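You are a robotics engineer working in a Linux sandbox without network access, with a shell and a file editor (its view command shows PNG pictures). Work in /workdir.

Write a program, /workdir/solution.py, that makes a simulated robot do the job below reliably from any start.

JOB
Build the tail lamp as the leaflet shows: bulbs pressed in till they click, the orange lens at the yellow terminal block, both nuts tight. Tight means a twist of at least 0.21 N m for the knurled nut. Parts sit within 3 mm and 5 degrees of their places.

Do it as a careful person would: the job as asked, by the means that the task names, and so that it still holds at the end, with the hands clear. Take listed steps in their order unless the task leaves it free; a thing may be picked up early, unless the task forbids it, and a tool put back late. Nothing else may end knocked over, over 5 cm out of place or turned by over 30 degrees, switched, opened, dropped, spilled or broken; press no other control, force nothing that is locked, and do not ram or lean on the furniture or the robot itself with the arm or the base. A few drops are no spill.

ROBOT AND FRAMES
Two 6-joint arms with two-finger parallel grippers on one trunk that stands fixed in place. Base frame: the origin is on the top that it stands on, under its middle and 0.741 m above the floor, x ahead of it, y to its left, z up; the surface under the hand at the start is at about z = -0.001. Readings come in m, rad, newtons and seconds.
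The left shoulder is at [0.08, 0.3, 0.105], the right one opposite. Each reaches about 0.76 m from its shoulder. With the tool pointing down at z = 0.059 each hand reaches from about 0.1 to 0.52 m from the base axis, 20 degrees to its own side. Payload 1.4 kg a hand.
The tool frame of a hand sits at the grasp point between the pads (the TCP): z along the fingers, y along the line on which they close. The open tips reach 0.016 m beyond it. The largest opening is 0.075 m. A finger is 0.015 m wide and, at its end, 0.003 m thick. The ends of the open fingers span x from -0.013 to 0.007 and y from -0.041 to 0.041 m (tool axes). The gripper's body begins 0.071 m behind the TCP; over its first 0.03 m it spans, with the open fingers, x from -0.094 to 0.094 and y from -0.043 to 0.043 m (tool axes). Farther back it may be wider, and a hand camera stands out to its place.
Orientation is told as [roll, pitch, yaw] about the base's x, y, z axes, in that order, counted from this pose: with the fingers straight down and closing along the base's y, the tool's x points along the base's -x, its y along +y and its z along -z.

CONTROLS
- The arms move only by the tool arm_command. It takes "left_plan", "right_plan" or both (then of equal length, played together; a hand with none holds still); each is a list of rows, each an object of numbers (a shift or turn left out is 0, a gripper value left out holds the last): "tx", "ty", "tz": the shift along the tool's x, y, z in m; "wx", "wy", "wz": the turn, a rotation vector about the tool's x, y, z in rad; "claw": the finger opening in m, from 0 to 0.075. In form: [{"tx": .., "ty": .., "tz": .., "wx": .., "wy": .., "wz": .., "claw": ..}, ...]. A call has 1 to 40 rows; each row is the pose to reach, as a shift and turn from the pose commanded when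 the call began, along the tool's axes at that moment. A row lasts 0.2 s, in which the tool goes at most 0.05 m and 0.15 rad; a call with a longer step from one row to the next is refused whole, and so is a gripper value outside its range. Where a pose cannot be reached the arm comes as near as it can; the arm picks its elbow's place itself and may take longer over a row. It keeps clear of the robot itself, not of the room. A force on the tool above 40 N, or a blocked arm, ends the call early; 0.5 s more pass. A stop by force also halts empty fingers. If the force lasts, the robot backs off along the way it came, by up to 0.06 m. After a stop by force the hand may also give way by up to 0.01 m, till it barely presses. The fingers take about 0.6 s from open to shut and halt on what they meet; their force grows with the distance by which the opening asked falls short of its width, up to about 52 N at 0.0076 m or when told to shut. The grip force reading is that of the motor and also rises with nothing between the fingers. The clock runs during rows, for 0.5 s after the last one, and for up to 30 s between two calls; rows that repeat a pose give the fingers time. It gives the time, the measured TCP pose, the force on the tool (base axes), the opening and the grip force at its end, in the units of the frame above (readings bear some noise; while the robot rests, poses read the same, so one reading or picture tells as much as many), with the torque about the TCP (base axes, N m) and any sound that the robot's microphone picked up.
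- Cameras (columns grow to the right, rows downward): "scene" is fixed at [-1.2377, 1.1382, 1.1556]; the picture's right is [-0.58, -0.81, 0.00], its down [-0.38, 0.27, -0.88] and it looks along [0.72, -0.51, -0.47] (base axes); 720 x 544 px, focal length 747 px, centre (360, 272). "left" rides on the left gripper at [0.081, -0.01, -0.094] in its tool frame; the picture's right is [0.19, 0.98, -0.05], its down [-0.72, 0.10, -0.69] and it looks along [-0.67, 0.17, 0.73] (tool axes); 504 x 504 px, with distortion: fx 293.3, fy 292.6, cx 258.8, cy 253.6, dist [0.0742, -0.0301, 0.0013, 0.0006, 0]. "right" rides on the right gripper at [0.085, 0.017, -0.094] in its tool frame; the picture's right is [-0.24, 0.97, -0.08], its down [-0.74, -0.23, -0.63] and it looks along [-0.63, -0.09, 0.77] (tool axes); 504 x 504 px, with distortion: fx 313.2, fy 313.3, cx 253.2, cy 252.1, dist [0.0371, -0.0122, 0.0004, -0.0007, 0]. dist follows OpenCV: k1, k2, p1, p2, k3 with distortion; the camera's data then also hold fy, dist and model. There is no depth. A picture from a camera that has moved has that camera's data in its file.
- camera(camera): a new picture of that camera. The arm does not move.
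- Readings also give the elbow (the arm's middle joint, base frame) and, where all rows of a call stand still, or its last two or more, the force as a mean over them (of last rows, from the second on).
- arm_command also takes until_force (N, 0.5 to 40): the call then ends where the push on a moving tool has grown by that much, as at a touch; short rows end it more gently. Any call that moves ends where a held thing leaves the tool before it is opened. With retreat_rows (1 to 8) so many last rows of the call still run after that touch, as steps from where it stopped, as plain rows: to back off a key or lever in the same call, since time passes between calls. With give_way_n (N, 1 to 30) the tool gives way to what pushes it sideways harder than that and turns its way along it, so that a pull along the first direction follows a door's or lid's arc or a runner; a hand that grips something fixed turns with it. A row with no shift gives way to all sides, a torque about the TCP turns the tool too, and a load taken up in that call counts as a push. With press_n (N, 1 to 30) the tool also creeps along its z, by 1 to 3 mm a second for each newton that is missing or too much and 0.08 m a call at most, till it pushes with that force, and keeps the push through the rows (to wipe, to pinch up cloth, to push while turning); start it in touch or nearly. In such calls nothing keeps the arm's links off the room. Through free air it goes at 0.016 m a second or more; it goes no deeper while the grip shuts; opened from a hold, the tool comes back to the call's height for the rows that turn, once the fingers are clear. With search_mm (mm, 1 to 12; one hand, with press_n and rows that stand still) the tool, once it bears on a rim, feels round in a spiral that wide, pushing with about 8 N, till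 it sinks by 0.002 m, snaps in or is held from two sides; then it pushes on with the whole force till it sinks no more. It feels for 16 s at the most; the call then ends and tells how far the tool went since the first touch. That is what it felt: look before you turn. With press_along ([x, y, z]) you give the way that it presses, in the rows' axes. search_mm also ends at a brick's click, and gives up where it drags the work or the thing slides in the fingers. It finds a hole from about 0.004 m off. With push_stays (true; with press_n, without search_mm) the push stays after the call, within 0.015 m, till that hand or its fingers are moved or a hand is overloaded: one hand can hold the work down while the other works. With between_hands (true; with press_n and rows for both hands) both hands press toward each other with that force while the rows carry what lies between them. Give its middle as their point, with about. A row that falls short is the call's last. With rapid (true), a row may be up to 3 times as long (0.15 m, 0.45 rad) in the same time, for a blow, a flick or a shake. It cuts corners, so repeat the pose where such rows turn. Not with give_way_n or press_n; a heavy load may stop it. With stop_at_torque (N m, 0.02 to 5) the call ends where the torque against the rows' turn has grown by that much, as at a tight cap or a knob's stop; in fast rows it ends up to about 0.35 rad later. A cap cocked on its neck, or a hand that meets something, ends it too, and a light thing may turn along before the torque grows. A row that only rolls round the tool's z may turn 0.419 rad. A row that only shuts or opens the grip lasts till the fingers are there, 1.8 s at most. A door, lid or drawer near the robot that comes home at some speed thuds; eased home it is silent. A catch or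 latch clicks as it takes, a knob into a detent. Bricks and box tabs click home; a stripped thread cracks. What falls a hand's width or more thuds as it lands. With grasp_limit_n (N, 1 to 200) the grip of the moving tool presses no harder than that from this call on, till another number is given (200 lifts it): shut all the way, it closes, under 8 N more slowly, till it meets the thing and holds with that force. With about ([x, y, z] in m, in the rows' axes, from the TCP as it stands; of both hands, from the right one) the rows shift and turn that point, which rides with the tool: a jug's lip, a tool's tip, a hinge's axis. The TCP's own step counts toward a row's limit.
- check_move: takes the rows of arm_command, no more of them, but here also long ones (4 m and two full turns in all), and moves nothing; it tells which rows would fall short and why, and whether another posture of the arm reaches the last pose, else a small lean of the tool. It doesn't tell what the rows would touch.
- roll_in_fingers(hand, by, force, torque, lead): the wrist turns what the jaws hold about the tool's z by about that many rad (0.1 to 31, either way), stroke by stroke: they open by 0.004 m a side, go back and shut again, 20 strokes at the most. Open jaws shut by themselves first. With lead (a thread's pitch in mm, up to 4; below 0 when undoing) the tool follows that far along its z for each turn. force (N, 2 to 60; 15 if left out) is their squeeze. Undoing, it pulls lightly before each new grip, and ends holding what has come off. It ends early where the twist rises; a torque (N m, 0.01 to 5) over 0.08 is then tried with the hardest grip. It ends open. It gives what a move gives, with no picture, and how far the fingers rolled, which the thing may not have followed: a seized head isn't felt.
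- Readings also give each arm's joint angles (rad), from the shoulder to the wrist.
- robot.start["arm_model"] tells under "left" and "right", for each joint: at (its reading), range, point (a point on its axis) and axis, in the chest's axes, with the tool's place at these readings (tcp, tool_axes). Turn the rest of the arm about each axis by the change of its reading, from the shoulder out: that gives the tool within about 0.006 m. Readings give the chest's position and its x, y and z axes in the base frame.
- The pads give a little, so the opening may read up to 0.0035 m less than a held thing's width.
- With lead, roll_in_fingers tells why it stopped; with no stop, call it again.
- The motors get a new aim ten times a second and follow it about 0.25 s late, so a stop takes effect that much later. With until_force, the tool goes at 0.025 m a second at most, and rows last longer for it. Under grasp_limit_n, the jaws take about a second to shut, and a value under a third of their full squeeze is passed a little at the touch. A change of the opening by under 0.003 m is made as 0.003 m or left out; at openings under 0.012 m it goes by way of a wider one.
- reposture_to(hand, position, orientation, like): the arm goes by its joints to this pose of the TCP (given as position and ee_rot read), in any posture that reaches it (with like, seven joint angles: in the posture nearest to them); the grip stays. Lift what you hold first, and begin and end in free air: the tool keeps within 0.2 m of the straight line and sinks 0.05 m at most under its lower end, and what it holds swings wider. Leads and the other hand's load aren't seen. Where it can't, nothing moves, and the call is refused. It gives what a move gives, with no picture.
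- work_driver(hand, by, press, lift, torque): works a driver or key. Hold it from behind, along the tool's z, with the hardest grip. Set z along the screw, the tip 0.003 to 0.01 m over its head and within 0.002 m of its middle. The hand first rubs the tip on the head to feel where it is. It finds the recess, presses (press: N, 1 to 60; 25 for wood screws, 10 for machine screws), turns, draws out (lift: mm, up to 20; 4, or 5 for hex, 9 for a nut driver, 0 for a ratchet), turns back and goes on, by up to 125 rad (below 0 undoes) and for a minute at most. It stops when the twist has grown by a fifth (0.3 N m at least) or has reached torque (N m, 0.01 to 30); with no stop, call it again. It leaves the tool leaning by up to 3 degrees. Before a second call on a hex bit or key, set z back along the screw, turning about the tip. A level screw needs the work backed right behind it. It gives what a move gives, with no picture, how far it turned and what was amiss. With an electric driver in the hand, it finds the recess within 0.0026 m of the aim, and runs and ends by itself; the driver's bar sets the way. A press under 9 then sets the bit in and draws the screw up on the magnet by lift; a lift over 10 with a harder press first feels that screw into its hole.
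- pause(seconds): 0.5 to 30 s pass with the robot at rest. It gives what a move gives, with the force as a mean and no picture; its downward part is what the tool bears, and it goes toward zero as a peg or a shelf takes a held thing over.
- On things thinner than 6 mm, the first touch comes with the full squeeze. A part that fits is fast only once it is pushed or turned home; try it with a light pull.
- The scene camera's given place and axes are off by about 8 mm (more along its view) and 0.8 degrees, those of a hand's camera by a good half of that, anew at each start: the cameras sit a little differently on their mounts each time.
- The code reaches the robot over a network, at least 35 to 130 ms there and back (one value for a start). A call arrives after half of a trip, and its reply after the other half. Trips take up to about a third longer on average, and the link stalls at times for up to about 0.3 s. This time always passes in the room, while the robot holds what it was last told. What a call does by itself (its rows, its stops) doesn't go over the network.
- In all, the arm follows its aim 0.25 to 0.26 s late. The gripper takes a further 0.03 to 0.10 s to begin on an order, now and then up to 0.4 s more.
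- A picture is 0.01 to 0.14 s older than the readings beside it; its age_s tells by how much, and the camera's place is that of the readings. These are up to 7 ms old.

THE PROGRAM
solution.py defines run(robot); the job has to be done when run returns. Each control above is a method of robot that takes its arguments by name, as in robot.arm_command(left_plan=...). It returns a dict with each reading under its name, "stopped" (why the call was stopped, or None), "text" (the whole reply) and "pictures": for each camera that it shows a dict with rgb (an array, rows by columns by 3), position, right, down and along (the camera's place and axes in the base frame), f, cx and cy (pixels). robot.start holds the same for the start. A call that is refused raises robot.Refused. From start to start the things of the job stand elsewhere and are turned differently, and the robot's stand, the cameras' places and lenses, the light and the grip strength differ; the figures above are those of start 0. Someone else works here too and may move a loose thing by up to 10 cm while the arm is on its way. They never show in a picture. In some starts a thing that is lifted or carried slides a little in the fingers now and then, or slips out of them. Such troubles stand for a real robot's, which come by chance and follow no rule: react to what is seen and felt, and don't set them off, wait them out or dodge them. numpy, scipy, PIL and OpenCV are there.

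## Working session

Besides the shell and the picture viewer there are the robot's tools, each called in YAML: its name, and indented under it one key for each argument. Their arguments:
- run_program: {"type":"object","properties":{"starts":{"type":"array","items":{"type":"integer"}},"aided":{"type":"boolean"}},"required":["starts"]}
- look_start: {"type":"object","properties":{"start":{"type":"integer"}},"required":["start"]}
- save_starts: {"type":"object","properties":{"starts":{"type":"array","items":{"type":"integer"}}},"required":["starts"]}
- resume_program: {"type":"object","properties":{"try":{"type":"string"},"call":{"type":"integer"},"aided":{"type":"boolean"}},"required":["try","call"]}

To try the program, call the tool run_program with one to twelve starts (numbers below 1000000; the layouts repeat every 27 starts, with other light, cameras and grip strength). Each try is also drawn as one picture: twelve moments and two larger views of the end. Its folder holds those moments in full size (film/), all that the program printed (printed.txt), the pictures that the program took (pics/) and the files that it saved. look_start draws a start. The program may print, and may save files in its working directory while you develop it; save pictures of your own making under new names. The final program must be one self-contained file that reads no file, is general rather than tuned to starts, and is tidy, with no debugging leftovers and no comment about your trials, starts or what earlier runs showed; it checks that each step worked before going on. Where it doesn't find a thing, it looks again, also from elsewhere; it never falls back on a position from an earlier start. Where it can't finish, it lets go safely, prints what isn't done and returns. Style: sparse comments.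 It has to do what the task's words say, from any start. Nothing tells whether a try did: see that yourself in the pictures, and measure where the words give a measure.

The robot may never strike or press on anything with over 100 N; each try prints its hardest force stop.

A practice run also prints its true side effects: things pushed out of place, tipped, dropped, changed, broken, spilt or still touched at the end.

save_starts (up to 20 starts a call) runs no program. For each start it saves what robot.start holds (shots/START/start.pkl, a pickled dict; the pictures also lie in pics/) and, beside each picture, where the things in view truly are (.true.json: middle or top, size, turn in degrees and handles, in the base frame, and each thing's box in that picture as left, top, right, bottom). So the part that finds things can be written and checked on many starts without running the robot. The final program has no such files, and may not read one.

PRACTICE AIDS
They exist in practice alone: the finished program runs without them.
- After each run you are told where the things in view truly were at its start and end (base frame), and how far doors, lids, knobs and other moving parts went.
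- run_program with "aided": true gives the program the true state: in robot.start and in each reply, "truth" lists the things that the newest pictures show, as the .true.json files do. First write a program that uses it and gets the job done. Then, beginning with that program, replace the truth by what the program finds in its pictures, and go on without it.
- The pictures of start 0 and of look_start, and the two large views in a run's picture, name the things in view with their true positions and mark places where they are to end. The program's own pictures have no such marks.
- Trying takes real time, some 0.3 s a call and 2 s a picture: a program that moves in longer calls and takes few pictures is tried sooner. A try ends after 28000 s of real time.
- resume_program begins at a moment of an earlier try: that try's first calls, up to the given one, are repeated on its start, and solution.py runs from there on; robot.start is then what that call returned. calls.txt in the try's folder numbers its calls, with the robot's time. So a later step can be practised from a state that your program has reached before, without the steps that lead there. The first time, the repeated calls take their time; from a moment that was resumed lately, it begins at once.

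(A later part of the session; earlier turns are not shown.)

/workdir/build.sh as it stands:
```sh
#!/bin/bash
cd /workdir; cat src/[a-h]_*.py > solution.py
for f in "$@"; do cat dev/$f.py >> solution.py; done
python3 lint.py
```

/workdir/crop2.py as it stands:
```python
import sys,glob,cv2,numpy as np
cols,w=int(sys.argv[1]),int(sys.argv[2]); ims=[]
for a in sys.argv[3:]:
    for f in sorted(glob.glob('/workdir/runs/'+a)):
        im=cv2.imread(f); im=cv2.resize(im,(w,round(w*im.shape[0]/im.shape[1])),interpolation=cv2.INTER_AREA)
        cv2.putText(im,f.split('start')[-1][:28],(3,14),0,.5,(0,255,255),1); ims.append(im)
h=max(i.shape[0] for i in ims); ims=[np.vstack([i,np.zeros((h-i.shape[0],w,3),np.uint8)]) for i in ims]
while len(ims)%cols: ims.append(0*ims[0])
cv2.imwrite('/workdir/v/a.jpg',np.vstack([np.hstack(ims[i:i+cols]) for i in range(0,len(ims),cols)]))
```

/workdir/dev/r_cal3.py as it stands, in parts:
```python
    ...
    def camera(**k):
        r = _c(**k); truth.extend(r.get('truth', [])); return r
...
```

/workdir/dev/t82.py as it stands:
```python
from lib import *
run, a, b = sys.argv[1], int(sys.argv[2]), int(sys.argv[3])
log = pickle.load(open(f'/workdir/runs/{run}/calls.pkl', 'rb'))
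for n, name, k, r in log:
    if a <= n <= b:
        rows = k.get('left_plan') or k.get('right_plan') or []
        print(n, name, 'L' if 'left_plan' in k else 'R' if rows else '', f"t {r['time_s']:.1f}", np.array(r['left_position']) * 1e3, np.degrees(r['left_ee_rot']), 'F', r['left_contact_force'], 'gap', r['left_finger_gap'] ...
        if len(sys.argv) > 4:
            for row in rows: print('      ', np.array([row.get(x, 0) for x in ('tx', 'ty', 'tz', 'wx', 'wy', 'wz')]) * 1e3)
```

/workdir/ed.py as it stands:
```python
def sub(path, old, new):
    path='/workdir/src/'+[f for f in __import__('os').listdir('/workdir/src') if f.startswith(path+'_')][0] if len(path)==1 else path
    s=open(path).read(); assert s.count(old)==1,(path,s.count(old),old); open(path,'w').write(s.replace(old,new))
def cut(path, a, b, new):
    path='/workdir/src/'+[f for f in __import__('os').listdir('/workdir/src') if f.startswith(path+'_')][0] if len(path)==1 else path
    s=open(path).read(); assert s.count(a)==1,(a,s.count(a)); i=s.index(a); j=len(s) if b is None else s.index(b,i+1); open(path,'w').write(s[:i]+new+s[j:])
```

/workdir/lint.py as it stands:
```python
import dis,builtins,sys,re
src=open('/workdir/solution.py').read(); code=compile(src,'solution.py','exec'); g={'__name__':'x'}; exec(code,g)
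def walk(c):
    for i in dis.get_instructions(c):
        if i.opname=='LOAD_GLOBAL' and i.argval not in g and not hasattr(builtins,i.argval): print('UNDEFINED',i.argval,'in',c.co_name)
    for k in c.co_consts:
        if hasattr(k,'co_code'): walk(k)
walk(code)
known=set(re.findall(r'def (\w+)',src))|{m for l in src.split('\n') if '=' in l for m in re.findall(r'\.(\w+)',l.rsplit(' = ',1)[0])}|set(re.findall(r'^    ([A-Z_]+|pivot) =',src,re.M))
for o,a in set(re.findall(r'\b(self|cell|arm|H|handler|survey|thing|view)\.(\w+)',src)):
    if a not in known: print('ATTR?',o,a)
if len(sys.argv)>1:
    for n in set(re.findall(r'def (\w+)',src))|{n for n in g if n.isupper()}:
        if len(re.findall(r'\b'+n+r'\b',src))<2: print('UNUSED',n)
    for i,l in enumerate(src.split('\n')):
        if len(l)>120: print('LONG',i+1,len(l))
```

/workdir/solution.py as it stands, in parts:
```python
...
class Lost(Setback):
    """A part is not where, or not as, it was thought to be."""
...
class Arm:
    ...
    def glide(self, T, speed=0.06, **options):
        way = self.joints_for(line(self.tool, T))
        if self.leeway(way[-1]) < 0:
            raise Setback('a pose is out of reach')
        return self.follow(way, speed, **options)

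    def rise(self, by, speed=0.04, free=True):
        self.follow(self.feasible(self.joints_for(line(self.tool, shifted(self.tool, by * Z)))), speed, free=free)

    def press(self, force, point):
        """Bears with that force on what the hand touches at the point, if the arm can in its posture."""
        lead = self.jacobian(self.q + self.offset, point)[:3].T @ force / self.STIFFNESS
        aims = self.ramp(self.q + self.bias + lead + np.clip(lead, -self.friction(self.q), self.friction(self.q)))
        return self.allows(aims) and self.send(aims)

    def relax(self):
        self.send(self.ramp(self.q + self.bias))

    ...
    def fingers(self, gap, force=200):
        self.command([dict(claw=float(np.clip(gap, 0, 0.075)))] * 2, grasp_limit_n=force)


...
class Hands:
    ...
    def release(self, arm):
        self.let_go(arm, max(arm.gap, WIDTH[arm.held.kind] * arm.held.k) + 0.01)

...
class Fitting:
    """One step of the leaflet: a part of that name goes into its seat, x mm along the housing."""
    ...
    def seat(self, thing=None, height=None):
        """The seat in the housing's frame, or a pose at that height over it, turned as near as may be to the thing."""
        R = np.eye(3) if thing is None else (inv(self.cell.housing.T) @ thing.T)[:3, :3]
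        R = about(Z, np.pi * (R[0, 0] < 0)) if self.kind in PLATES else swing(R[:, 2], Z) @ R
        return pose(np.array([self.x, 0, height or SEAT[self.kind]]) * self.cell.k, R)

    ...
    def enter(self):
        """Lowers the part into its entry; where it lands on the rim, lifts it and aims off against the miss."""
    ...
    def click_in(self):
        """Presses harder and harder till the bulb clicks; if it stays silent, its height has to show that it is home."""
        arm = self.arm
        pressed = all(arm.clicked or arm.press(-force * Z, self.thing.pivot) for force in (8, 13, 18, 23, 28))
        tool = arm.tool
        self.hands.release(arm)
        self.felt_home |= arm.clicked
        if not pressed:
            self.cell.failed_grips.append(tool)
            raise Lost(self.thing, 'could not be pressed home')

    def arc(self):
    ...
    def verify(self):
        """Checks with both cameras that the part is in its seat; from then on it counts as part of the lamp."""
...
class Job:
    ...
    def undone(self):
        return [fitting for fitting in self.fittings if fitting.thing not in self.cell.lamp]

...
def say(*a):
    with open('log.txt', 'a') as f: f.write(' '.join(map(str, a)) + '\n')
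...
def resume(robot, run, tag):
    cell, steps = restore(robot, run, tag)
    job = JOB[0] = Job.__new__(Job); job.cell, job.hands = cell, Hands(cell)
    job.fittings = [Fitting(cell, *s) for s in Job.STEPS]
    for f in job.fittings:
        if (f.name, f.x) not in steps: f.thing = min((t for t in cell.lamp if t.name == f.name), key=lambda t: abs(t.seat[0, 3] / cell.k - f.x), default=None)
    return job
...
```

```bash
cd /workdir/dev; python3 t82.py 053_start229 212 223; echo; python3 t82.py 053_start229 274 287; echo; python3 t82.py 053_start229 356 374; echo; echo 170; python3 t82.py 038_start170 155 163; echo;  python3 t82.py 038_start170 293 306; echo 253; sed -n 60,100p ../runs/066_start253/log.txt | cut -c1-230; python3 t82.py 066_start253 400 418
```

```text
212 arm_command L t 280.7 [259.6 218.7  68.2] [ -1.38  -5.96 -17.42] F [0.0, -0.4, 0.9] gap 0.0226 None
213 arm_command L t 282.5 [260.  217.1  52.5] [ -1.32  -6.19 -17.3 ] F [-0.5, 0.5, 3.2] gap 0.0226 None
215 arm_command L t 283.3 [260.2 218.2  52. ] [ -1.09  -6.19 -17.19] F [-0.5, 0.5, 7.5] gap 0.0226 None
217 arm_command L t 284.1 [260.3 218.3  51.7] [ -0.97  -6.19 -17.19] F [1.6, -0.6, 10.5] gap 0.0226 None
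219 arm_command L t 285.0 [259.9 218.5  50.6] [ -0.8   -6.13 -17.3 ] F [-0.1, -1.3, 15.9] gap 0.0226 snap
220 arm_command L t 286.1 [259.9 218.   51.4] [ -0.97  -6.19 -17.3 ] F [-1.8, -0.9, -1.6] gap 0.0226 None
221 arm_command L t 287.1 [260.  218.2  51.3] [ -0.92  -6.19 -17.3 ] F [-0.9, -1.6, 0.5] gap 0.0335 None
222 arm_command L t 288.9 [260.1 218.5  80.1] [ -0.97  -6.19 -17.19] F [0.5, -0.5, -1.4] gap 0.0335 None
223 pause  t 289.9 [260.2 218.5  80.1] [ -0.97  -6.19 -17.19] F [-0.3, 0.3, -1.4] gap 0.0335 None

274 arm_command L t 354.4 [262.8 159.5  73. ] [ -1.2   -2.69 -21.89] F [2.8, -1.7, 0.9] gap 0.0226 None
275 arm_command L t 356.2 [262.1 158.5  57.7] [ -1.49  -2.92 -21.89] F [1.0, 0.4, 2.8] gap 0.0226 None
277 arm_command L t 357.0 [262.4 159.4  56.1] [ -1.32  -2.98 -21.89] F [-0.7, 1.5, 7.0] gap 0.0226 None
279 arm_command L t 357.8 [262.6 159.5  55.9] [ -1.32  -2.98 -21.89] F [0.2, -0.2, 9.2] gap 0.0226 None
281 arm_command L t 358.5 [263.  159.9  55.3] [ -1.2   -3.04 -21.83] F [-1.2, 0.3, 14.0] gap 0.0226 None
283 arm_command L t 359.3 [262.7 159.7  54.5] [ -1.2   -3.21 -21.89] F [1.7, -2.8, 21.8] gap 0.0226 snap
284 arm_command L t 360.7 [262.8 159.5  55.4] [ -1.6   -3.21 -21.72] F [1.9, -2.5, 2.4] gap 0.0226 None
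285 arm_command L t 361.8 [262.7 159.5  55.3] [ -1.38  -3.21 -21.77] F [0.2, -0.5, 0.3] gap 0.0335 None
286 arm_command L t 363.6 [263.3 160.6  84. ] [ -1.43  -3.09 -21.72] F [-0.7, -0.9, -1.7] gap 0.0335 None
287 pause  t 364.6 [263.3 160.6  84. ] [ -1.43  -3.09 -21.72] F [0.2, 0.1, -1.8] gap 0.0335 None

356 arm_command L t 458.9 [266.6 100.3  71.6] [ -2.01  -9.68 -39.19] F [-0.6, 2.1, 0.2] gap 0.0222 None
357 arm_command L t 460.7 [267.2 100.3  55.8] [ -2.01  -9.8  -38.9 ] F [1.2, -0.8, 2.8] gap 0.0222 None
359 arm_command L t 461.6 [267.2 101.   54.9] [ -1.78  -9.68 -39.02] F [-1.4, 0.4, 7.0] gap 0.0222 None
361 arm_command L t 462.4 [267.2 100.8  54.5] [ -1.78  -9.68 -39.02] F [1.3, -1.5, 11.6] gap 0.0222 None
363 arm_command L t 463.2 [267.1 100.8  54.1] [ -1.72  -9.68 -39.19] F [0.9, -0.4, 15.9] gap 0.0222 None
365 arm_command L t 464.0 [266.8 101.   53. ] [ -1.6   -9.63 -39.3 ] F [-3.1, 0.8, 18.3] gap 0.0222 None
367 arm_command L t 465.0 [265.  101.9  50.7] [ -1.43  -9.22 -39.48] F [-0.9, 0.5, 25.1] gap 0.0222 None
369 arm_command L t 466.0 [264.5 102.8  48.4] [ -1.2   -9.   -39.65] F [0.3, -0.8, 27.7] gap 0.0222 None
370 arm_command L t 467.8 [265.6  99.8  53.7] [ -1.6  -10.2  -39.59] F [-1.3, 1.9, 3.7] gap 0.0218 None
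371 arm_command L t 468.7 [265.4 100.6  53.3] [ -1.6  -10.14 -39.59] F [0.5, 0.0, 0.3] gap 0.0331 None
372 arm_command L t 470.5 [264.9 100.6  82.6] [ -1.72 -10.14 -39.59] F [0.2, 0.7, -1.8] gap 0.0331 None
373 pause  t 471.5 [264.9 100.6  82.6] [ -1.72 -10.14 -39.59] F [0.8, 0.3, -1.6] gap 0.0331 None

170
155 arm_command L t 256.4 [222.9 166.9  65.9] [ -3.78  -0.06 -10.6 ] F [-1.9, 0.3, 0.1] gap 0.0201 None
156 arm_command L t 258.4 [223.6 165.3  54.8] [ -3.72  -0.52 -10.83] F [2.4, 1.1, 3.1] gap 0.0201 None
157 arm_command L t 259.8 [223.9 165.9  53.8] [ -3.61  -0.52 -10.71] F [1.3, 0.2, 8.3] gap 0.0201 None
158 arm_command L t 261.2 [223.7 165.9  53.5] [ -3.61  -0.52 -10.83] F [1.8, -0.2, 11.3] gap 0.0201 None
159 arm_command L t 262.7 [223.3 166.2  52.1] [ -3.61  -0.63 -10.89] F [-2.4, 0.0, 12.8] gap 0.0201 snap
160 arm_command L t 264.4 [223.3 165.5  53.8] [ -3.9   -0.63 -10.77] F [2.3, -2.1, 1.8] gap 0.0201 None
161 arm_command L t 265.8 [223.5 165.1  53.5] [ -3.9   -0.69 -10.77] F [1.7, -1.1, 0.9] gap 0.031 None
162 arm_command L t 267.9 [223.7 166.   83.3] [ -4.01  -0.8  -10.6 ] F [1.3, -2.0, -1.4] gap 0.031 None

293 arm_command L t 515.7 [220.5  53.2  70.4] [ -3.72  -4.41 -29.51] F [0.4, -0.8, 2.1] gap 0.0198 None
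294 arm_command L t 517.7 [219.9  52.8  56.5] [ -3.9   -4.41 -29.28] F [-0.1, -0.4, 0.4] gap 0.0198 None
295 arm_command L t 519.0 [220.3  52.9  55.2] [ -3.9   -4.53 -29.16] F [-0.4, -0.9, 2.3] gap 0.0198 None
296 arm_command L t 520.0 [220.3  52.9  55.2] [ -3.9   -4.53 -29.16] F [1.4, -0.8, 2.5] gap 0.0198 None
297 arm_command L t 521.0 [220.3  52.9  55.2] [ -3.9   -4.53 -29.16] F [-0.5, -0.4, 2.7] gap 0.0198 None
298 arm_command L t 522.0 [220.3  52.9  55.2] [ -3.9   -4.53 -29.16] F [0.7, -1.1, 1.9] gap 0.0198 None
299 arm_command L t 523.0 [220.3  52.9  55.2] [ -3.9   -4.53 -29.16] F [1.3, -0.8, 2.7] gap 0.0198 None
300 arm_command L t 524.6 [220.3  52.9  55.2] [ -3.9   -4.53 -29.16] F [0.5, 0.5, 1.9] gap 0.0198 None
301 arm_command L t 525.6 [220.3  52.9  55.2] [ -3.9   -4.53 -29.16] F [0.4, -0.2, 1.7] gap 0.0198 None
302 arm_command L t 526.6 [220.3  52.9  55.2] [ -3.9   -4.53 -29.16] F [0.2, 0.2, 2.8] gap 0.0198 None
303 arm_command L t 527.7 [220.3  53.   55.1] [ -3.9   -4.41 -29.16] F [-1.2, 1.7, 0.8] gap 0.0198 None
304 arm_command L t 529.1 [220.1  53.3  53.8] [ -3.61  -4.18 -29.11] F [0.6, 0.2, 1.0] gap 0.0307 None
305 arm_command L t 531.1 [219.5  54.4  79. ] [ -3.09  -2.98 -29.11] F [1.2, 0.3, -1.9] gap 0.0307 None
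253
CHECKPOINT 324 324
327 GRASP left bulb [444.49 348.26   5.65] [-0.49 -0.83  0.25] cost 8.3 tilt 37.0 gap 36
  track grasp bulb 0.63 credit 0.63 [-0.95 -1.19  0.36  4.24 -3.66 -8.72]
335   settle left 0.5 -> 0.5 in 0 [-0.13  0.78  0.29]
341   settle left 1.6 -> 2.1 in 5 [-2.07 -0.1  -1.52]
352 GRASP left bulb [220.51 378.08  26.65] [-0.02  0.02  1.  ] cost 1.3 tilt 0.0 gap 36
  track grasp bulb 0.71 credit 0.71 [-1.42 -1.74  0.27 11.01  3.75  0.76]
359   settle left 1.2 -> 0.3 in 2 [ 0.37  0.04 -0.34]
361   settle left 2.1 -> 0.7 in 1 [ 0.79 -0.02  0.1 ]
CHECKPOINT 372 372
376 observe bulb [50.   -2.09 51.07] ax [13.11  1.3 ] yaw 8.69 sup [  0.65  37.     0.87  35.     0.69  42.     0.81 125.  ] trim [ 0.84  0.56 -0.19  0.48 -1.73  3.79] grip [ 3.46  0.46 34.52] [ 0.11 10.55 -6.37] H [240.38 146.35]
  track check_hold bulb 0.58 credit 0.36 [ 0.13  0.41  0.59 -6.32 11.3   2.79]
380 observe bulb [56.8  -3.6  47.27] ax [0.29 1.57] yaw 8.67 sup [  0.47  36.     0.63  34.     0.74  32.     0.78 130.  ] trim [-0.02 -0.35 -0.22 -1.78 -0.44 -0.19] grip [ 2.85 -0.31 34.45] [ 1.52 10.55 -6.94] H [240.34 146.38]
  track check_hold bulb 0.62 credit 0.52 [   0.11    1.63    0.67 -111.04  -16.91  -25.15]
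388 observe bulb [62.12  2.28 39.77] ax [-15.78  -3.03] yaw 6.90 sup [  0.74  32.     0.6   31.     0.66  33.     0.78 121.  ] trim [ 0.5   0.17 -0.28 -1.96 -1.63  2.2 ] grip [-2.78  0.1  34.08] [-0.06 -5.63 -5.59] H [240.39 146.3
392 observe bulb [57.11  1.53 35.93] ax [-3.07 -0.12] yaw 19.35 sup [ 0.71 30.    0.65 28.    0.67 32.    0.72 93.  ] trim [ 0.46 -0.15 -0.13 -3.95 -1.26  2.12] grip [-3.62  0.07 33.36] [  1.07  -8.34 -17.95] H [240.38 146.37]
400 observe bulb [56.17 -0.83 37.15] ax [ 0.21 -1.1 ] yaw 19.29 sup [ 0.74 30.    0.66 32.    0.65 37.    0.78 90.  ] trim [ 0.87 -0.06 -0.28 -4.55 -2.37  2.47] grip [-3.74  0.33 33.58] [ -0.01  -8.27 -17.95] H [240.41 146.27]
408 observe bulb [56.86 -0.85 37.8 ] ax [0.29 0.03] yaw 25.02 sup [ 0.7  29.    0.71 31.    0.62 37.    0.78 91.  ] trim [ 0.08 -0.41 -0.35 -5.78 -0.75  0.54] grip [-3.65  0.26 33.49] [  0.54  -8.04 -23.63] H [240.41 146.36]
415 CHECK left hand would fall short: row 1, 2 (row 1: the arm would meet the other arm; short by 0.005 m and 0.017 rad; no clear posture reaches the last pose from here; it does with the tool turned by [0.0, 0.262, 0.017] rad abo
418 PRINT Setback: the bulb could not be pressed home.
421 STEP bulb 56.0 cpu 52
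CHECKPOINT 421 421
432 SEARCH bulb [] [0.43 0.43 0.43] cpu 54
440 SEARCH bulb [array([237.87,  94.46,  38.36])] [0.49 0.49 0.49] cpu 56
440 GRASP left bulb [237.87  94.46  38.36] [0.02 0.01 1.  ] cost 2.2 tilt 0.0 gap 36
  track grasp bulb 0.84 credit 0.84 [ 0.29  0.37  0.16 -0.58 -0.22  0.02]
447   settle left 2.3 -> 0.3 in 2 [-0.08 -0.51 -0.16]
449   settle left 1.7 -> 0.6 in 1 [ 0.58 -0.05  0.52]
456 arm_command {'heard': 'snap'}
  track verify bulb 0.74 credit 0.74 [  0.32   0.04  -0.4  -26.81  17.25  -1.03]
462 VERIFY bulb 0.74 [56.62  0.23 13.61] ax [-1.58  0.91] yaw 105.77
462 STEP gasket 0 cpu 57
CHECKPOINT 462 462
464 GRASP right gasket [ 281.97 -297.7    17.09] [-0.01 -0.    1.  ] cost 3.3 tilt -15.0 gap 68
  track grasp gasket 0.97 credit 1.01 [ 1.28  0.02 -0.4  -9.3   2.72  0.81]
470   settle right 0.5 -> 0.5 in 0 [ 0.5  -0.43 -0.71]
474   settle right 1.7 -> 0.5 in 3 [-0.1  -0.53  0.33]
477 LIFT gasket 18.2 [-0.6, 0.1, -2.3] [-0.04, -0.06, -0.02]
CHECKPOINT 483 483
487 observe gasket [  0.95   1.43 100.88] ax [-0.6  0.6] yaw 179.94 sup [  0.86 244.     0.91 171.     0.84  33.     0.79  30.  ] trim [-0.03 -0.2   0.31  0.09 -0.27 -0.13] grip [-16.12  -0.67  18.53] [ 0.41 15.37  0.57] H [240.44
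491 observe gasket [ 0.87  1.76 78.74] ax [-0.1   0.35] yaw 179.93 sup [  0.89 244.     0.92 153.     0.43  40.     0.79  16.  ] trim [-0.21  0.01  0.35  0.35 -0.5   1.14] grip [-16.07  -0.69  18.46] [ 0.31 15.39  0.63] H [240.42 
401 arm_command L t 537.1 [237.7  87.4  63.4] [ -0.29   8.71 -91.39] F [0.4, -0.3, 1.5] gap 0.0189 None
402 arm_command L t 538.9 [238.4  86.2  61.5] [  0.23   8.02 -91.33] F [0.7, -2.8, 11.3] gap 0.0189 None
404 arm_command L t 540.1 [237.7  85.6  61.6] [  0.     7.91 -91.39] F [-1.8, 1.5, 7.7] gap 0.0189 None
405 arm_command L t 541.7 [240.3  87.1  70.6] [  0.11   8.31 -91.33] F [-0.7, -1.0, -1.9] gap 0.0189 None
406 pause  t 542.8 [240.3  87.   70.5] [  0.11   8.31 -91.33] F [0.2, -0.8, -1.8] gap 0.0189 None
409 arm_command L t 545.2 [240.9  88.4  62.9] [  0.11   8.02 -91.21] F [0.7, -0.7, 0.8] gap 0.0189 None
410 arm_command L t 547.1 [239.9  87.4  49.3] [  0.11   8.08 -91.39] F [-0.5, 0.0, 2.5] gap 0.0189 None
412 arm_command L t 548.2 [240.2  86.7  48.2] [  0.     7.79 -91.33] F [-0.6, 0.9, 6.9] gap 0.0189 None
414 arm_command L t 549.2 [240.3  86.5  48. ] [  0.     7.68 -91.33] F [-0.3, 0.0, 8.3] gap 0.0189 None
416 arm_command L t 550.5 [239.6  87.6  49.5] [  0.     8.08 -91.39] F [0.9, -0.8, 0.1] gap 0.0189 None
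417 arm_command L t 551.8 [239.5  87.5  49.4] [  0.     8.19 -91.39] F [-0.7, 0.1, -0.2] gap 0.0299 None
418 arm_command L t 553.6 [239.4  87.6  81.3] [  0.     8.19 -91.62] F [0.6, -1.1, -1.7] gap 0.0299 None
```

```bash
cd /workdir; grep -l "check_move heard\|camera heard" runs/*/log.txt | head; cat shots/0/*true.json 2>/dev/null | head -c 600; ls shots/0 shots/0/pics; cat dev/dbg.py; cat dev/r_p5.py; sed -n 370,380p runs/066_start254/calls.txt | cut -c1-200
```

```text
shots/0:
pics
start.pkl

shots/0/pics:
000_left.json
000_left.png
000_left.true.json
000_right.json
000_right.png
000_right.true.json
000_scene.json
000_scene.png
000_scene.true.json

# ======== dev only
import pickle, time, os, sys, traceback
np.set_printoptions(suppress=True, linewidth=200, precision=2)
def overlay(view, things, scene, scale=2, crop=None):
    im = cv2.resize(np.uint8(view.rgb[..., ::-1]), None, fx=scale, fy=scale, interpolation=cv2.INTER_CUBIC)
    im = (255 * (im / 255.) ** 0.8).astype(np.uint8)
    m = cv2.resize(view.free, None, fx=scale, fy=scale, interpolation=cv2.INTER_NEAREST)
    cv2.drawContours(im, cv2.findContours(m, cv2.RETR_LIST, cv2.CHAIN_APPROX_SIMPLE)[0], -1, (255, 255, 0), 1)
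    for t in things:
        P, _ = outline(t, view, scene)
        col = {'housing': (0, 0, 255), 'board': (255, 0, 255), 'leaflet': (255, 0, 255)}.get(t.kind, (255, 60, 0) if t.reach < .05 else (0, 255, 0))
        for p in view.project(P): cv2.circle(im, tuple(np.round(((p + .5) * scale - .5) * 16).astype(int)), 16, col, -1, cv2.LINE_AA, 4)
    if crop is not None:
        c = np.clip(view.project(crop[0]), 0, 503) * scale
        im = cv2.getRectSubPix(im, (crop[1], crop[1]), (float(c[0]), float(c[1])))
    return im
def _vget(self):
    d = dict(self.__dict__); d['maps'] = {}; d['distances'] = None; d.pop('image'); d['free'] = np.packbits(d['free']); return d
def _vset(self, d):
    self.__dict__.update(d); self.image = cv2.GaussianBlur(self.rgb.astype(np.float32), (0, 0), 0.7); self.free = np.unpackbits(self.free).reshape(self.rgb.shape[:2])
View.__getstate__, View.__setstate__ = _vget, _vset
class _P(pickle.Pickler):
    def persistent_id(self, o):
        if o is self.robot: return 'robot'
        if isinstance(o, type) and globals().get(o.__name__) is o and o.__module__ == View.__module__: return 'cls:' + o.__name__
class _U(pickle.Unpickler):
    def persistent_load(self, k): return self.robot if k == 'robot' else globals()[k[4:]]
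def dump(obj, robot, name):
    with open(name, 'wb') as f:
        p = _P(f); p.robot = robot; p.dump(obj)
def load(name, robot=None):
    with open(name, 'rb') as f:
        u = _U(f); u.robot = robot; return u.load()
def say(*a):
    with open('log.txt', 'a') as f: f.write(' '.join(map(str, a)) + '\n')
def _tset(self, d):
    if 'T' in d: d['relative'] = d.pop('T'); d['carrier'] = None
    self.seat = None; self.__dict__.update(d); self.shape = SHAPES[self.kind]
Thing.__setstate__ = _tset
def _cset(self, d):
    self.__dict__.update(d); self.left.other, self.right.other = self.right, self.left
Cell.__setstate__ = _cset
_run = run
def run(robot):
    try: _run(Spy(robot))
    except Exception: say('EXC', traceback.format_exc())
    import resource; say(f'cpu {time.process_time():.0f} rss {resource.getrusage(0).ru_maxrss // 1024}')
    pickle.dump(CELL[0].robot.log, open('calls.pkl', 'wb'))
370 512.3 s check_move
371 513.3 s arm_command
372 514.9 s arm_command
373 516.0 s arm_command
374 517.8 s arm_command
375 518.9 s pause
376 519.0 s camera
377 519.0 s camera
378 519.5 s check_move
379 524.0 s arm_command
380 524.2 s check_move
```

```bash
cd /workdir; cat > dev/r_y.py <<'EOF'
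def run(robot):
    try:
        job = resume(robot, RUN, TAG); cell = job.cell; arm = cell.left
        def truth(tag):
            for c in ('left', 'right'): cell.robot.camera(camera=c)
            for n, t in cell.robot.truth.items():
                if 'bulb' in n or 'housing' in n: say(tag, t)
        truth('start')
        bulb = max((t for t in cell.lamp if t.kind == 'bulb'), key=lambda t: t.seat[0, 3])
        arm.rise(-0.029)
        arm.fingers(0, 35)
        say('grip', arm.gap, arm.reading[:3, 3] * 1e3)
        for f in (2, 4, 6, 9):
            arm.press(f * Z, bulb.pivot); say('pull', f, arm.reading[:3, 3] * 1e3, arm.force)
        truth('pulled')
    except Exception: say('EXC', traceback.format_exc())
EOF
./build.sh dbg hooks r_y; echo "RUN, TAG = '066', '377'" >> solution.py; cat shots/0/pics/000_left.true.json | head -c 900
```

```text
UNDEFINED RUN in run
UNDEFINED TAG in run
{"time_s": 0.0, "things": [{"name": "lamp housing", "centre": [0.231, 0.126, 0.036], "size": [0.271, 0.079, 0.057], "yaw": -94.0, "tilt": 0, "foot_top_z": [0.007, 0.064]}, {"name": "reflector plate", "centre": [0.201, -0.305, 0.018], "size": [0.265, 0.058, 0.004], "yaw": -94.0, "tilt": 0, "foot_top_z": [0.016, 0.02]}, {"name": "cork gasket", "centre": [0.28, -0.315, 0.019], "size": [0.265, 0.058, 0.006], "yaw": 88.0, "tilt": 0, "foot_top_z": [0.016, 0.023]}, {"name": "lamp bezel", "centre": [0.356, -0.3, 0.017], "size": [0.265, 0.058, 0.008], "yaw": 86.0, "tilt": 7, "foot_top_z": [0.005, 0.029]}, {"name": "orange lens", "centre": [0.421, 0.2, 0.022], "size": [0.051, 0.051, 0.029], "yaw": 96.0, "tilt": 0, "foot_top_z": [0.007, 0.036], "box": [24, 118, 119, 200]}, {"name": "red lens", "centre": [0.33, 0.12, 0.022], "size": [0.051, 0.051, 0.029], "yaw": -94.0, "tilt": 0, "foot_top_z":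 [0.00
```

resume_program:
  try: "066_start254"
  call: 377
  aided: true

```text
start 254: the program ran to its end; ended at 526 s after 14 calls; force stops 0; side effects: tl bulb2 is still touched; picture: runs/067_start254/film.png
truly, at the start (base frame, m): lamp housing middle [0.245, 0.147, 0.037], turned -91.0 degrees; reflector plate middle [0.24, -0.283, 0.019], turned -91.0 degrees; cork gasket middle [0.319, -0.286, 0.02], turned 89.0 degrees; lamp bezel middle [0.4, -0.286, 0.018], turned 89.0 degrees; orange lens middle [0.45, 0.263, 0.022], turned -64.0 degrees; white lens middle [0.385, 0.136, 0.022], turned -15.0 degrees; push-in bulb middle [0.281, 0.377, 0.018], turned -20.0 degrees; push-in bulb middle [0.307, 0.315, 0.018], turned -29.0 degrees; push-in bulb middle [0.414, 0.343, 0.018], turned 106.0 degrees; knurled nut middle [0.224, 0.404, 0.016], turned 90.0 degrees; knurled nut middle [0.33, 0.394, 0.016], turned -97.0 degrees; plate board middle [0.315, -0.285, 0.008], turned -91.0 degrees; lamp board middle [0.324, 0.22, 0.008], turned -91.0 degrees; order board middle [0.38, 0.324, -0.147], turned -91.0 degrees; tape board middle [0.347, -0.364, -0.147], turned -94.0 degrees; tail lamp leaflet middle [0.61, -0.019, 0.131], turned -90.0 degrees
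truly, at the end (base frame, m): lamp housing middle [0.245, 0.147, 0.037], turned -91.0 degrees; reflector plate middle [0.253, 0.146, 0.035], turned -91.0 degrees; cork gasket middle [0.319, -0.286, 0.02], turned 89.0 degrees; lamp bezel middle [0.4, -0.286, 0.018], turned 89.0 degrees; orange lens middle [0.45, 0.263, 0.022], turned -64.0 degrees; red lens middle [0.375, 0.069, 0.022], turned -72.0 degrees; white lens middle [0.385, 0.136, 0.022], turned -15.0 degrees; push-in bulb middle [0.255, 0.206, 0.04], turned 121.0 degrees; push-in bulb middle [0.254, 0.147, 0.04], turned 88.0 degrees; push-in bulb middle [0.253, 0.087, 0.04], turned 143.0 degrees; knurled nut middle [0.224, 0.404, 0.016], turned 90.0 degrees; knurled nut middle [0.331, 0.394, 0.016], turned -97.0 degrees; lamp board middle [0.325, 0.22, 0.008], turned -91.0 degrees; tailgate middle [0.225, 0.101, -0.225], turned -90.0 degrees; radiator grille middle [0.254, 0.17, -0.217], turned -90.0 degrees; plate board middle [0.315, -0.285, 0.008], turned -91.0 degrees
```

```bash
cd /workdir; cat runs/067_start254/log.txt | cut -c1-300; ls runs/067_start254; sed -n 355,395p runs/067_start254/calls.txt | cut -c1-150
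```

```text
start {'name': 'lamp housing', 'centre': [0.245, 0.147, 0.037], 'size': [0.28, 0.081, 0.059], 'yaw': -91.0, 'tilt': 0, 'foot_top_z': [0.007, 0.066]}
start {'name': 'push-in bulb', 'centre': [0.253, 0.087, 0.04], 'size': [0.023, 0.023, 0.039], 'yaw': 143.0, 'tilt': 0, 'foot_top_z': [0.02, 0.059]}
grip 0.0224 [249.8  90.8  59.8]
pull 2 [250.4  91.2  60.1] [-0.4  1.1 -3.9]
pull 4 [250.9  91.5  60.4] [ 2.4 -1.  -4.8]
pull 6 [250.9  91.4  60.5] [ 1.9 -0.6 -7.6]
pull 9 [250.7  90.9  60.8] [  2.6  -1.3 -10.9]
pulled {'name': 'lamp housing', 'centre': [0.245, 0.147, 0.037], 'size': [0.28, 0.081, 0.059], 'yaw': -91.0, 'tilt': 0, 'foot_top_z': [0.007, 0.066]}
pulled {'name': 'push-in bulb', 'centre': [0.253, 0.087, 0.04], 'size': [0.023, 0.023, 0.039], 'yaw': 143.0, 'tilt': 0, 'foot_top_z': [0.02, 0.059]}
calls.txt
film
film.png
log.txt
pics
printed.txt
solution.py
355 503.8 s pause
356 503.8 s camera
357 503.9 s camera
358 506.1 s arm_command
359 508.0 s arm_command
360 508.1 s check_move
361 508.9 s arm_command
362 508.9 s check_move
363 509.7 s arm_command
364 509.8 s check_move
365 510.6 s arm_command
366 510.6 s check_move
367 511.4 s arm_command
368 511.5 s check_move
369 512.2 s arm_command
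370 512.3 s check_move
371 513.3 s arm_command
372 514.9 s arm_command
373 516.0 s arm_command
374 517.8 s arm_command
375 518.9 s pause
376 519.0 s camera
377 519.0 s camera
378 519.1 s camera
379 519.2 s camera
380 521.0 s arm_command
381 522.4 s arm_command
382 522.4 s check_move
383 523.4 s arm_command
384 523.5 s check_move
385 524.4 s arm_command
386 524.4 s check_move
387 525.2 s arm_command
388 525.2 s check_move
389 526.0 s arm_command
390 526.1 s camera
391 526.2 s camera
```

```bash
cd /workdir
cat > /tmp/e.py <<'EOF'
from ed import *
sub('h', '''        """Presses harder and harder till the bulb clicks; if it stays silent, its height has to show that it is home."""
        arm = self.arm
        pressed = all(arm.clicked or arm.press(-force * Z, self.thing.pivot) for force in (8, 13, 18, 23, 28))
        tool = arm.tool
        self.hands.release(arm)
        self.felt_home |= arm.clicked
        if not pressed:
            self.cell.failed_grips.append(tool)
            raise Lost(self.thing, 'could not be pressed home')
''', '''        """Presses harder and harder till the bulb clicks; if no click is heard, it has to withstand a light pull."""
        arm = self.arm
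        pressed = all(arm.clicked or arm.press(-force * Z, self.thing.pivot) for force in (8, 13, 18, 23, 28))
        tool, home = arm.tool, arm.clicked or (pressed and self.withstands_pull())
        self.hands.release(arm)
        self.felt_home |= arm.clicked
        if not home:
            self.cell.failed_grips.append(tool)
            raise Lost(self.thing, 'could not be pressed home')

    def withstands_pull(self):
        arm = self.arm
        arm.relax()
        start = arm.tool
        pulled = all(arm.press(3 * Z, self.thing.pivot) for _ in range(2))
        rise = arm.tool[2, 3] - start[2, 3]
        arm.glide(start, 0.02, free=False)
        return pulled and rise < 0.0025
''')
EOF
PYTHONPATH=. python3 /tmp/e.py
cat > dev/r_y.py <<'EOF'
def run(robot):
    try:
        job = resume(robot, RUN, TAG); cell = job.cell; arm = cell.left
        f = job.undone[0]; f.arm, f.thing = arm, arm.held
        f.enter()
        def test(tag):
            n = len(cell.robot.log); r = f.withstands_pull()
            say(tag, r, 'clicked', arm.clicked, [(round(e[3]['left_position'][2] * 1e3, 1), e[3]['left_contact_force'][2]) for e in cell.robot.log[n - 1:]])
        for _ in range(3):
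            arm.press(-6 * Z, f.thing.pivot); arm.press(-8 * Z, f.thing.pivot); test('weak')
        for _ in range(3):
            for force in (8, 13, 18, 23, 28): arm.press(-force * Z, f.thing.pivot)
            test('full')
        arm.clicked = False
        f.click_in(); f.verify(); say('done', f.felt_home)
    except Exception: say('EXC', traceback.format_exc())
EOF
./build.sh dbg hooks r_y; echo "RUN, TAG = '066', '345'" >> solution.py
```

```text
UNDEFINED RUN in run
UNDEFINED TAG in run
```

resume_program:
  try: "066_start254"
  call: 345

```text
start 254: the program ran to its end; ended at 569 s after 116 calls; force stops 0; side effects: the hand isn't clear of tl bulb2; picture: runs/068_start254/film.png
truly, at the start (base frame, m): lamp housing middle [0.245, 0.147, 0.037], turned -91.0 degrees; reflector plate middle [0.24, -0.283, 0.019], turned -91.0 degrees; cork gasket middle [0.319, -0.286, 0.02], turned 89.0 degrees; lamp bezel middle [0.4, -0.286, 0.018], turned 89.0 degrees; orange lens middle [0.45, 0.263, 0.022], turned -64.0 degrees; white lens middle [0.385, 0.136, 0.022], turned -15.0 degrees; push-in bulb middle [0.281, 0.377, 0.018], turned -20.0 degrees; push-in bulb middle [0.307, 0.315, 0.018], turned -29.0 degrees; push-in bulb middle [0.414, 0.343, 0.018], turned 106.0 degrees; knurled nut middle [0.224, 0.404, 0.016], turned 90.0 degrees; knurled nut middle [0.33, 0.394, 0.016], turned -97.0 degrees; plate board middle [0.315, -0.285, 0.008], turned -91.0 degrees; lamp board middle [0.324, 0.22, 0.008], turned -91.0 degrees; order board middle [0.38, 0.324, -0.147], turned -91.0 degrees; tape board middle [0.347, -0.364, -0.147], turned -94.0 degrees; tail lamp leaflet middle [0.61, -0.019, 0.131], turned -90.0 degrees
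truly, at the end (base frame, m): lamp housing middle [0.245, 0.147, 0.037], turned -91.0 degrees; reflector plate middle [0.253, 0.146, 0.035], turned -91.0 degrees; cork gasket middle [0.319, -0.286, 0.02], turned 89.0 degrees; lamp bezel middle [0.4, -0.286, 0.018], turned 89.0 degrees; orange lens middle [0.45, 0.263, 0.022], turned -64.0 degrees; red lens middle [0.376, 0.069, 0.022], turned -72.0 degrees; white lens middle [0.385, 0.136, 0.022], turned -14.0 degrees; push-in bulb middle [0.255, 0.206, 0.04], turned 121.0 degrees; push-in bulb middle [0.254, 0.147, 0.04], turned 88.0 degrees; push-in bulb middle [0.253, 0.087, 0.04], turned 143.0 degrees; knurled nut middle [0.224, 0.404, 0.016], turned 90.0 degrees; knurled nut middle [0.331, 0.394, 0.016], turned -97.0 degrees; lamp board middle [0.325, 0.22, 0.008], turned -91.0 degrees; plate board middle [0.315, -0.285, 0.008], turned -91.0 degrees; radiator grille middle [0.254, 0.17, -0.217], turned -90.0 degrees; tailgate middle [0.225, 0.101, -0.225], turned -90.0 degrees
```

```bash
cd /workdir; cat runs/068_start254/log.txt | cut -c1-300
```

```text
CHECKPOINT 345 345
349 observe bulb [57.34 -2.91 49.94] ax [0.32 0.79] yaw 57.91 sup [  0.83  37.     0.73  22.     0.4   45.     0.5  101.  ] trim [ 0.82 -0.02 -0.2  -1.17  1.29  1.25] grip [ 3.17  0.06 38.37] [-0.68  7.66 -6.35] H [252.8  146.87]
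357 observe bulb [56.99 -1.67 38.21] ax [0.07 1.15] yaw 57.56 sup [  0.79  38.     0.8   21.     0.42  48.     0.48 101.  ] trim [ 0.11 -0.5  -0.07 -1.29  2.51 -1.66] grip [ 3.39 -0.1  38.47] [-0.28  8.38 -6.31] H [252.81 146.94]
weak False clicked False [(60.5, 9.6), (61.6, -0.5), (64.2, -1.8), (68.0, -2.6), (61.5, 3.6)]
weak False clicked False [(60.7, 10.2), (61.5, 2.5), (64.4, -2.6), (67.6, -1.5), (61.8, 1.6)]
weak False clicked False [(60.4, 10.2), (61.4, 2.3), (66.1, -1.0), (69.1, -1.7), (61.6, 1.2)]
397 arm_command {'heard': 'snap'}
full True clicked True [(54.4, 28.6), (60.1, 4.5), (60.6, -6.3), (60.4, -4.8), (60.1, -0.7)]
full True clicked True [(54.1, 27.8), (59.7, 4.3), (60.6, -3.2), (60.5, -4.4), (60.1, 0.8)]
full True clicked True [(54.4, 28.0), (59.9, 4.5), (60.6, -2.5), (60.6, -4.1), (60.0, 1.0)]
  track verify bulb 0.78 credit 0.78 [ -0.2    0.2    0.26 -17.68   6.21   0.58]
461 VERIFY bulb 0.78 [56.26 -0.42 14.25] ax [-1.02  0.34] yaw 57.00
done False
```

```bash
cd /workdir; sed -n 136,160p runs/066_start253/log.txt | cut -c1-250; ls runs/066_start253 | grep "o06[6-9]"; python3 crop2.py 1 1400 '066_start253/o0674_obs*'
```

```text
623 observe red lens [ 0.94  0.   49.03] ax [-0.08 -0.01] yaw 27.95 sup [ 0.8  93.    0.58 89.    0.58 50.    0.6  19.  ] trim [0.14 0.49 0.07 0.59 2.69 0.41] grip [ 9.75  0.1  26.9 ] [ 0.68 30.06 -0.39] H [240.13 146.03]
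628 observe red lens [ 1.04  0.15 28.41] ax [-0.05 -0.09] yaw 27.75 sup [ 0.65 42.    0.56 28.    0.27 39.    0.72 25.  ] trim [ 0.06  0.15  0.38 -0.6   2.03  0.42] grip [10.05 -0.05 26.73] [ 0.61 30.17 -0.36] H [240.11 146.15]
  track verify red lens 0.76 credit 0.76 [ 0.19 -0.11 -0.08 19.77  6.92  2.37]
635 VERIFY red lens 0.76 [ 0.35  0.49 28.45] ax [1.11 0.46] yaw 28.03
635 STEP white lens 56.0 cpu 83
CHECKPOINT 635 635
638 GRASP left white lens [357.69 168.33  13.9 ] [-0.02  0.01  1.  ] cost 1.9 tilt -5.0 gap 54
  track grasp white lens 0.75 credit 0.75 [ 0.    0.35 -0.18  6.86  8.84  0.05]
646   settle left 1.2 -> 0.9 in 2 [ 0.37 -1.24  0.5 ]
648   settle left 2.6 -> 0.7 in 1 [-0.3  -0.7  -0.31]
CHECKPOINT 661 661
665 observe white lens [53.43 -1.2  67.13] ax [0.67 0.22] yaw 142.76 sup [ 0.68 71.    0.84 84.    0.45 53.    0.65 41.  ] trim [ 0.04  0.2  -0.09  0.37  0.19  0.25] grip [ 1.89  0.53 28.36] [-0.01  5.17  0.09] H [240.06 146.06]
670 observe white lens [53.54 -3.34 34.84] ax [ 1.29 -0.38] yaw 142.30 sup [ 0.65 68.    0.79 72.    0.35 52.    0.69 43.  ] trim [-0.    0.19  0.05  0.26 -0.28  0.03] grip [ 1.85  0.52 27.56] [-0.5   4.02  0.64] H [240.21 146.11]
674 observe white lens [56.29 -0.2  47.7 ] ax [ 0.01 -0.2 ] yaw 141.94 sup [ 0.74 69.    0.83 79.    0.47 52.    0.7  43.  ] trim [ 0.19 -0.14 -0.12  0.08  0.13 -0.98] grip [ 1.88  0.58 27.7 ] [-0.44  4.17  0.76] H [240.   146.18]
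674 PRINT Setback: the red lens is no longer in its seat.
688 STEP red lens 0.0 cpu 87
CHECKPOINT 688 688
698 SEARCH red lens [array([240.83, 144.83,  38.86])] [0.75 0.75 0.75] cpu 89
  track verify red lens 0.82 credit 0.82 [ 0.02 -0.12 -0.03  4.55 -1.83 -0.03]
700 VERIFY red lens 0.82 [ 0.75  0.33 28.49] ax [ 0.27 -0.09] yaw 27.85
700 STEP white lens 56.0 cpu 89
CHECKPOINT 700 700
708 SEARCH white lens [array([338.96, 189.75,  14.48])] [0.7  0.69 0.51] cpu 91
708 GRASP left white lens [338.96 189.75  14.48] [-0.02  0.01  1.  ] cost 1.9 tilt 0.0 gap 54
  track grasp white lens 0.16 credit 0.15 [ 10.82   0.49  -0.42  -0.35 -13.8    3.3 ]
o0665_obs_white_lens.jpg
o0670_obs_white_lens.jpg
o0674_obs_white_lens.jpg
o0698_hunt_red_lens.jpg
```

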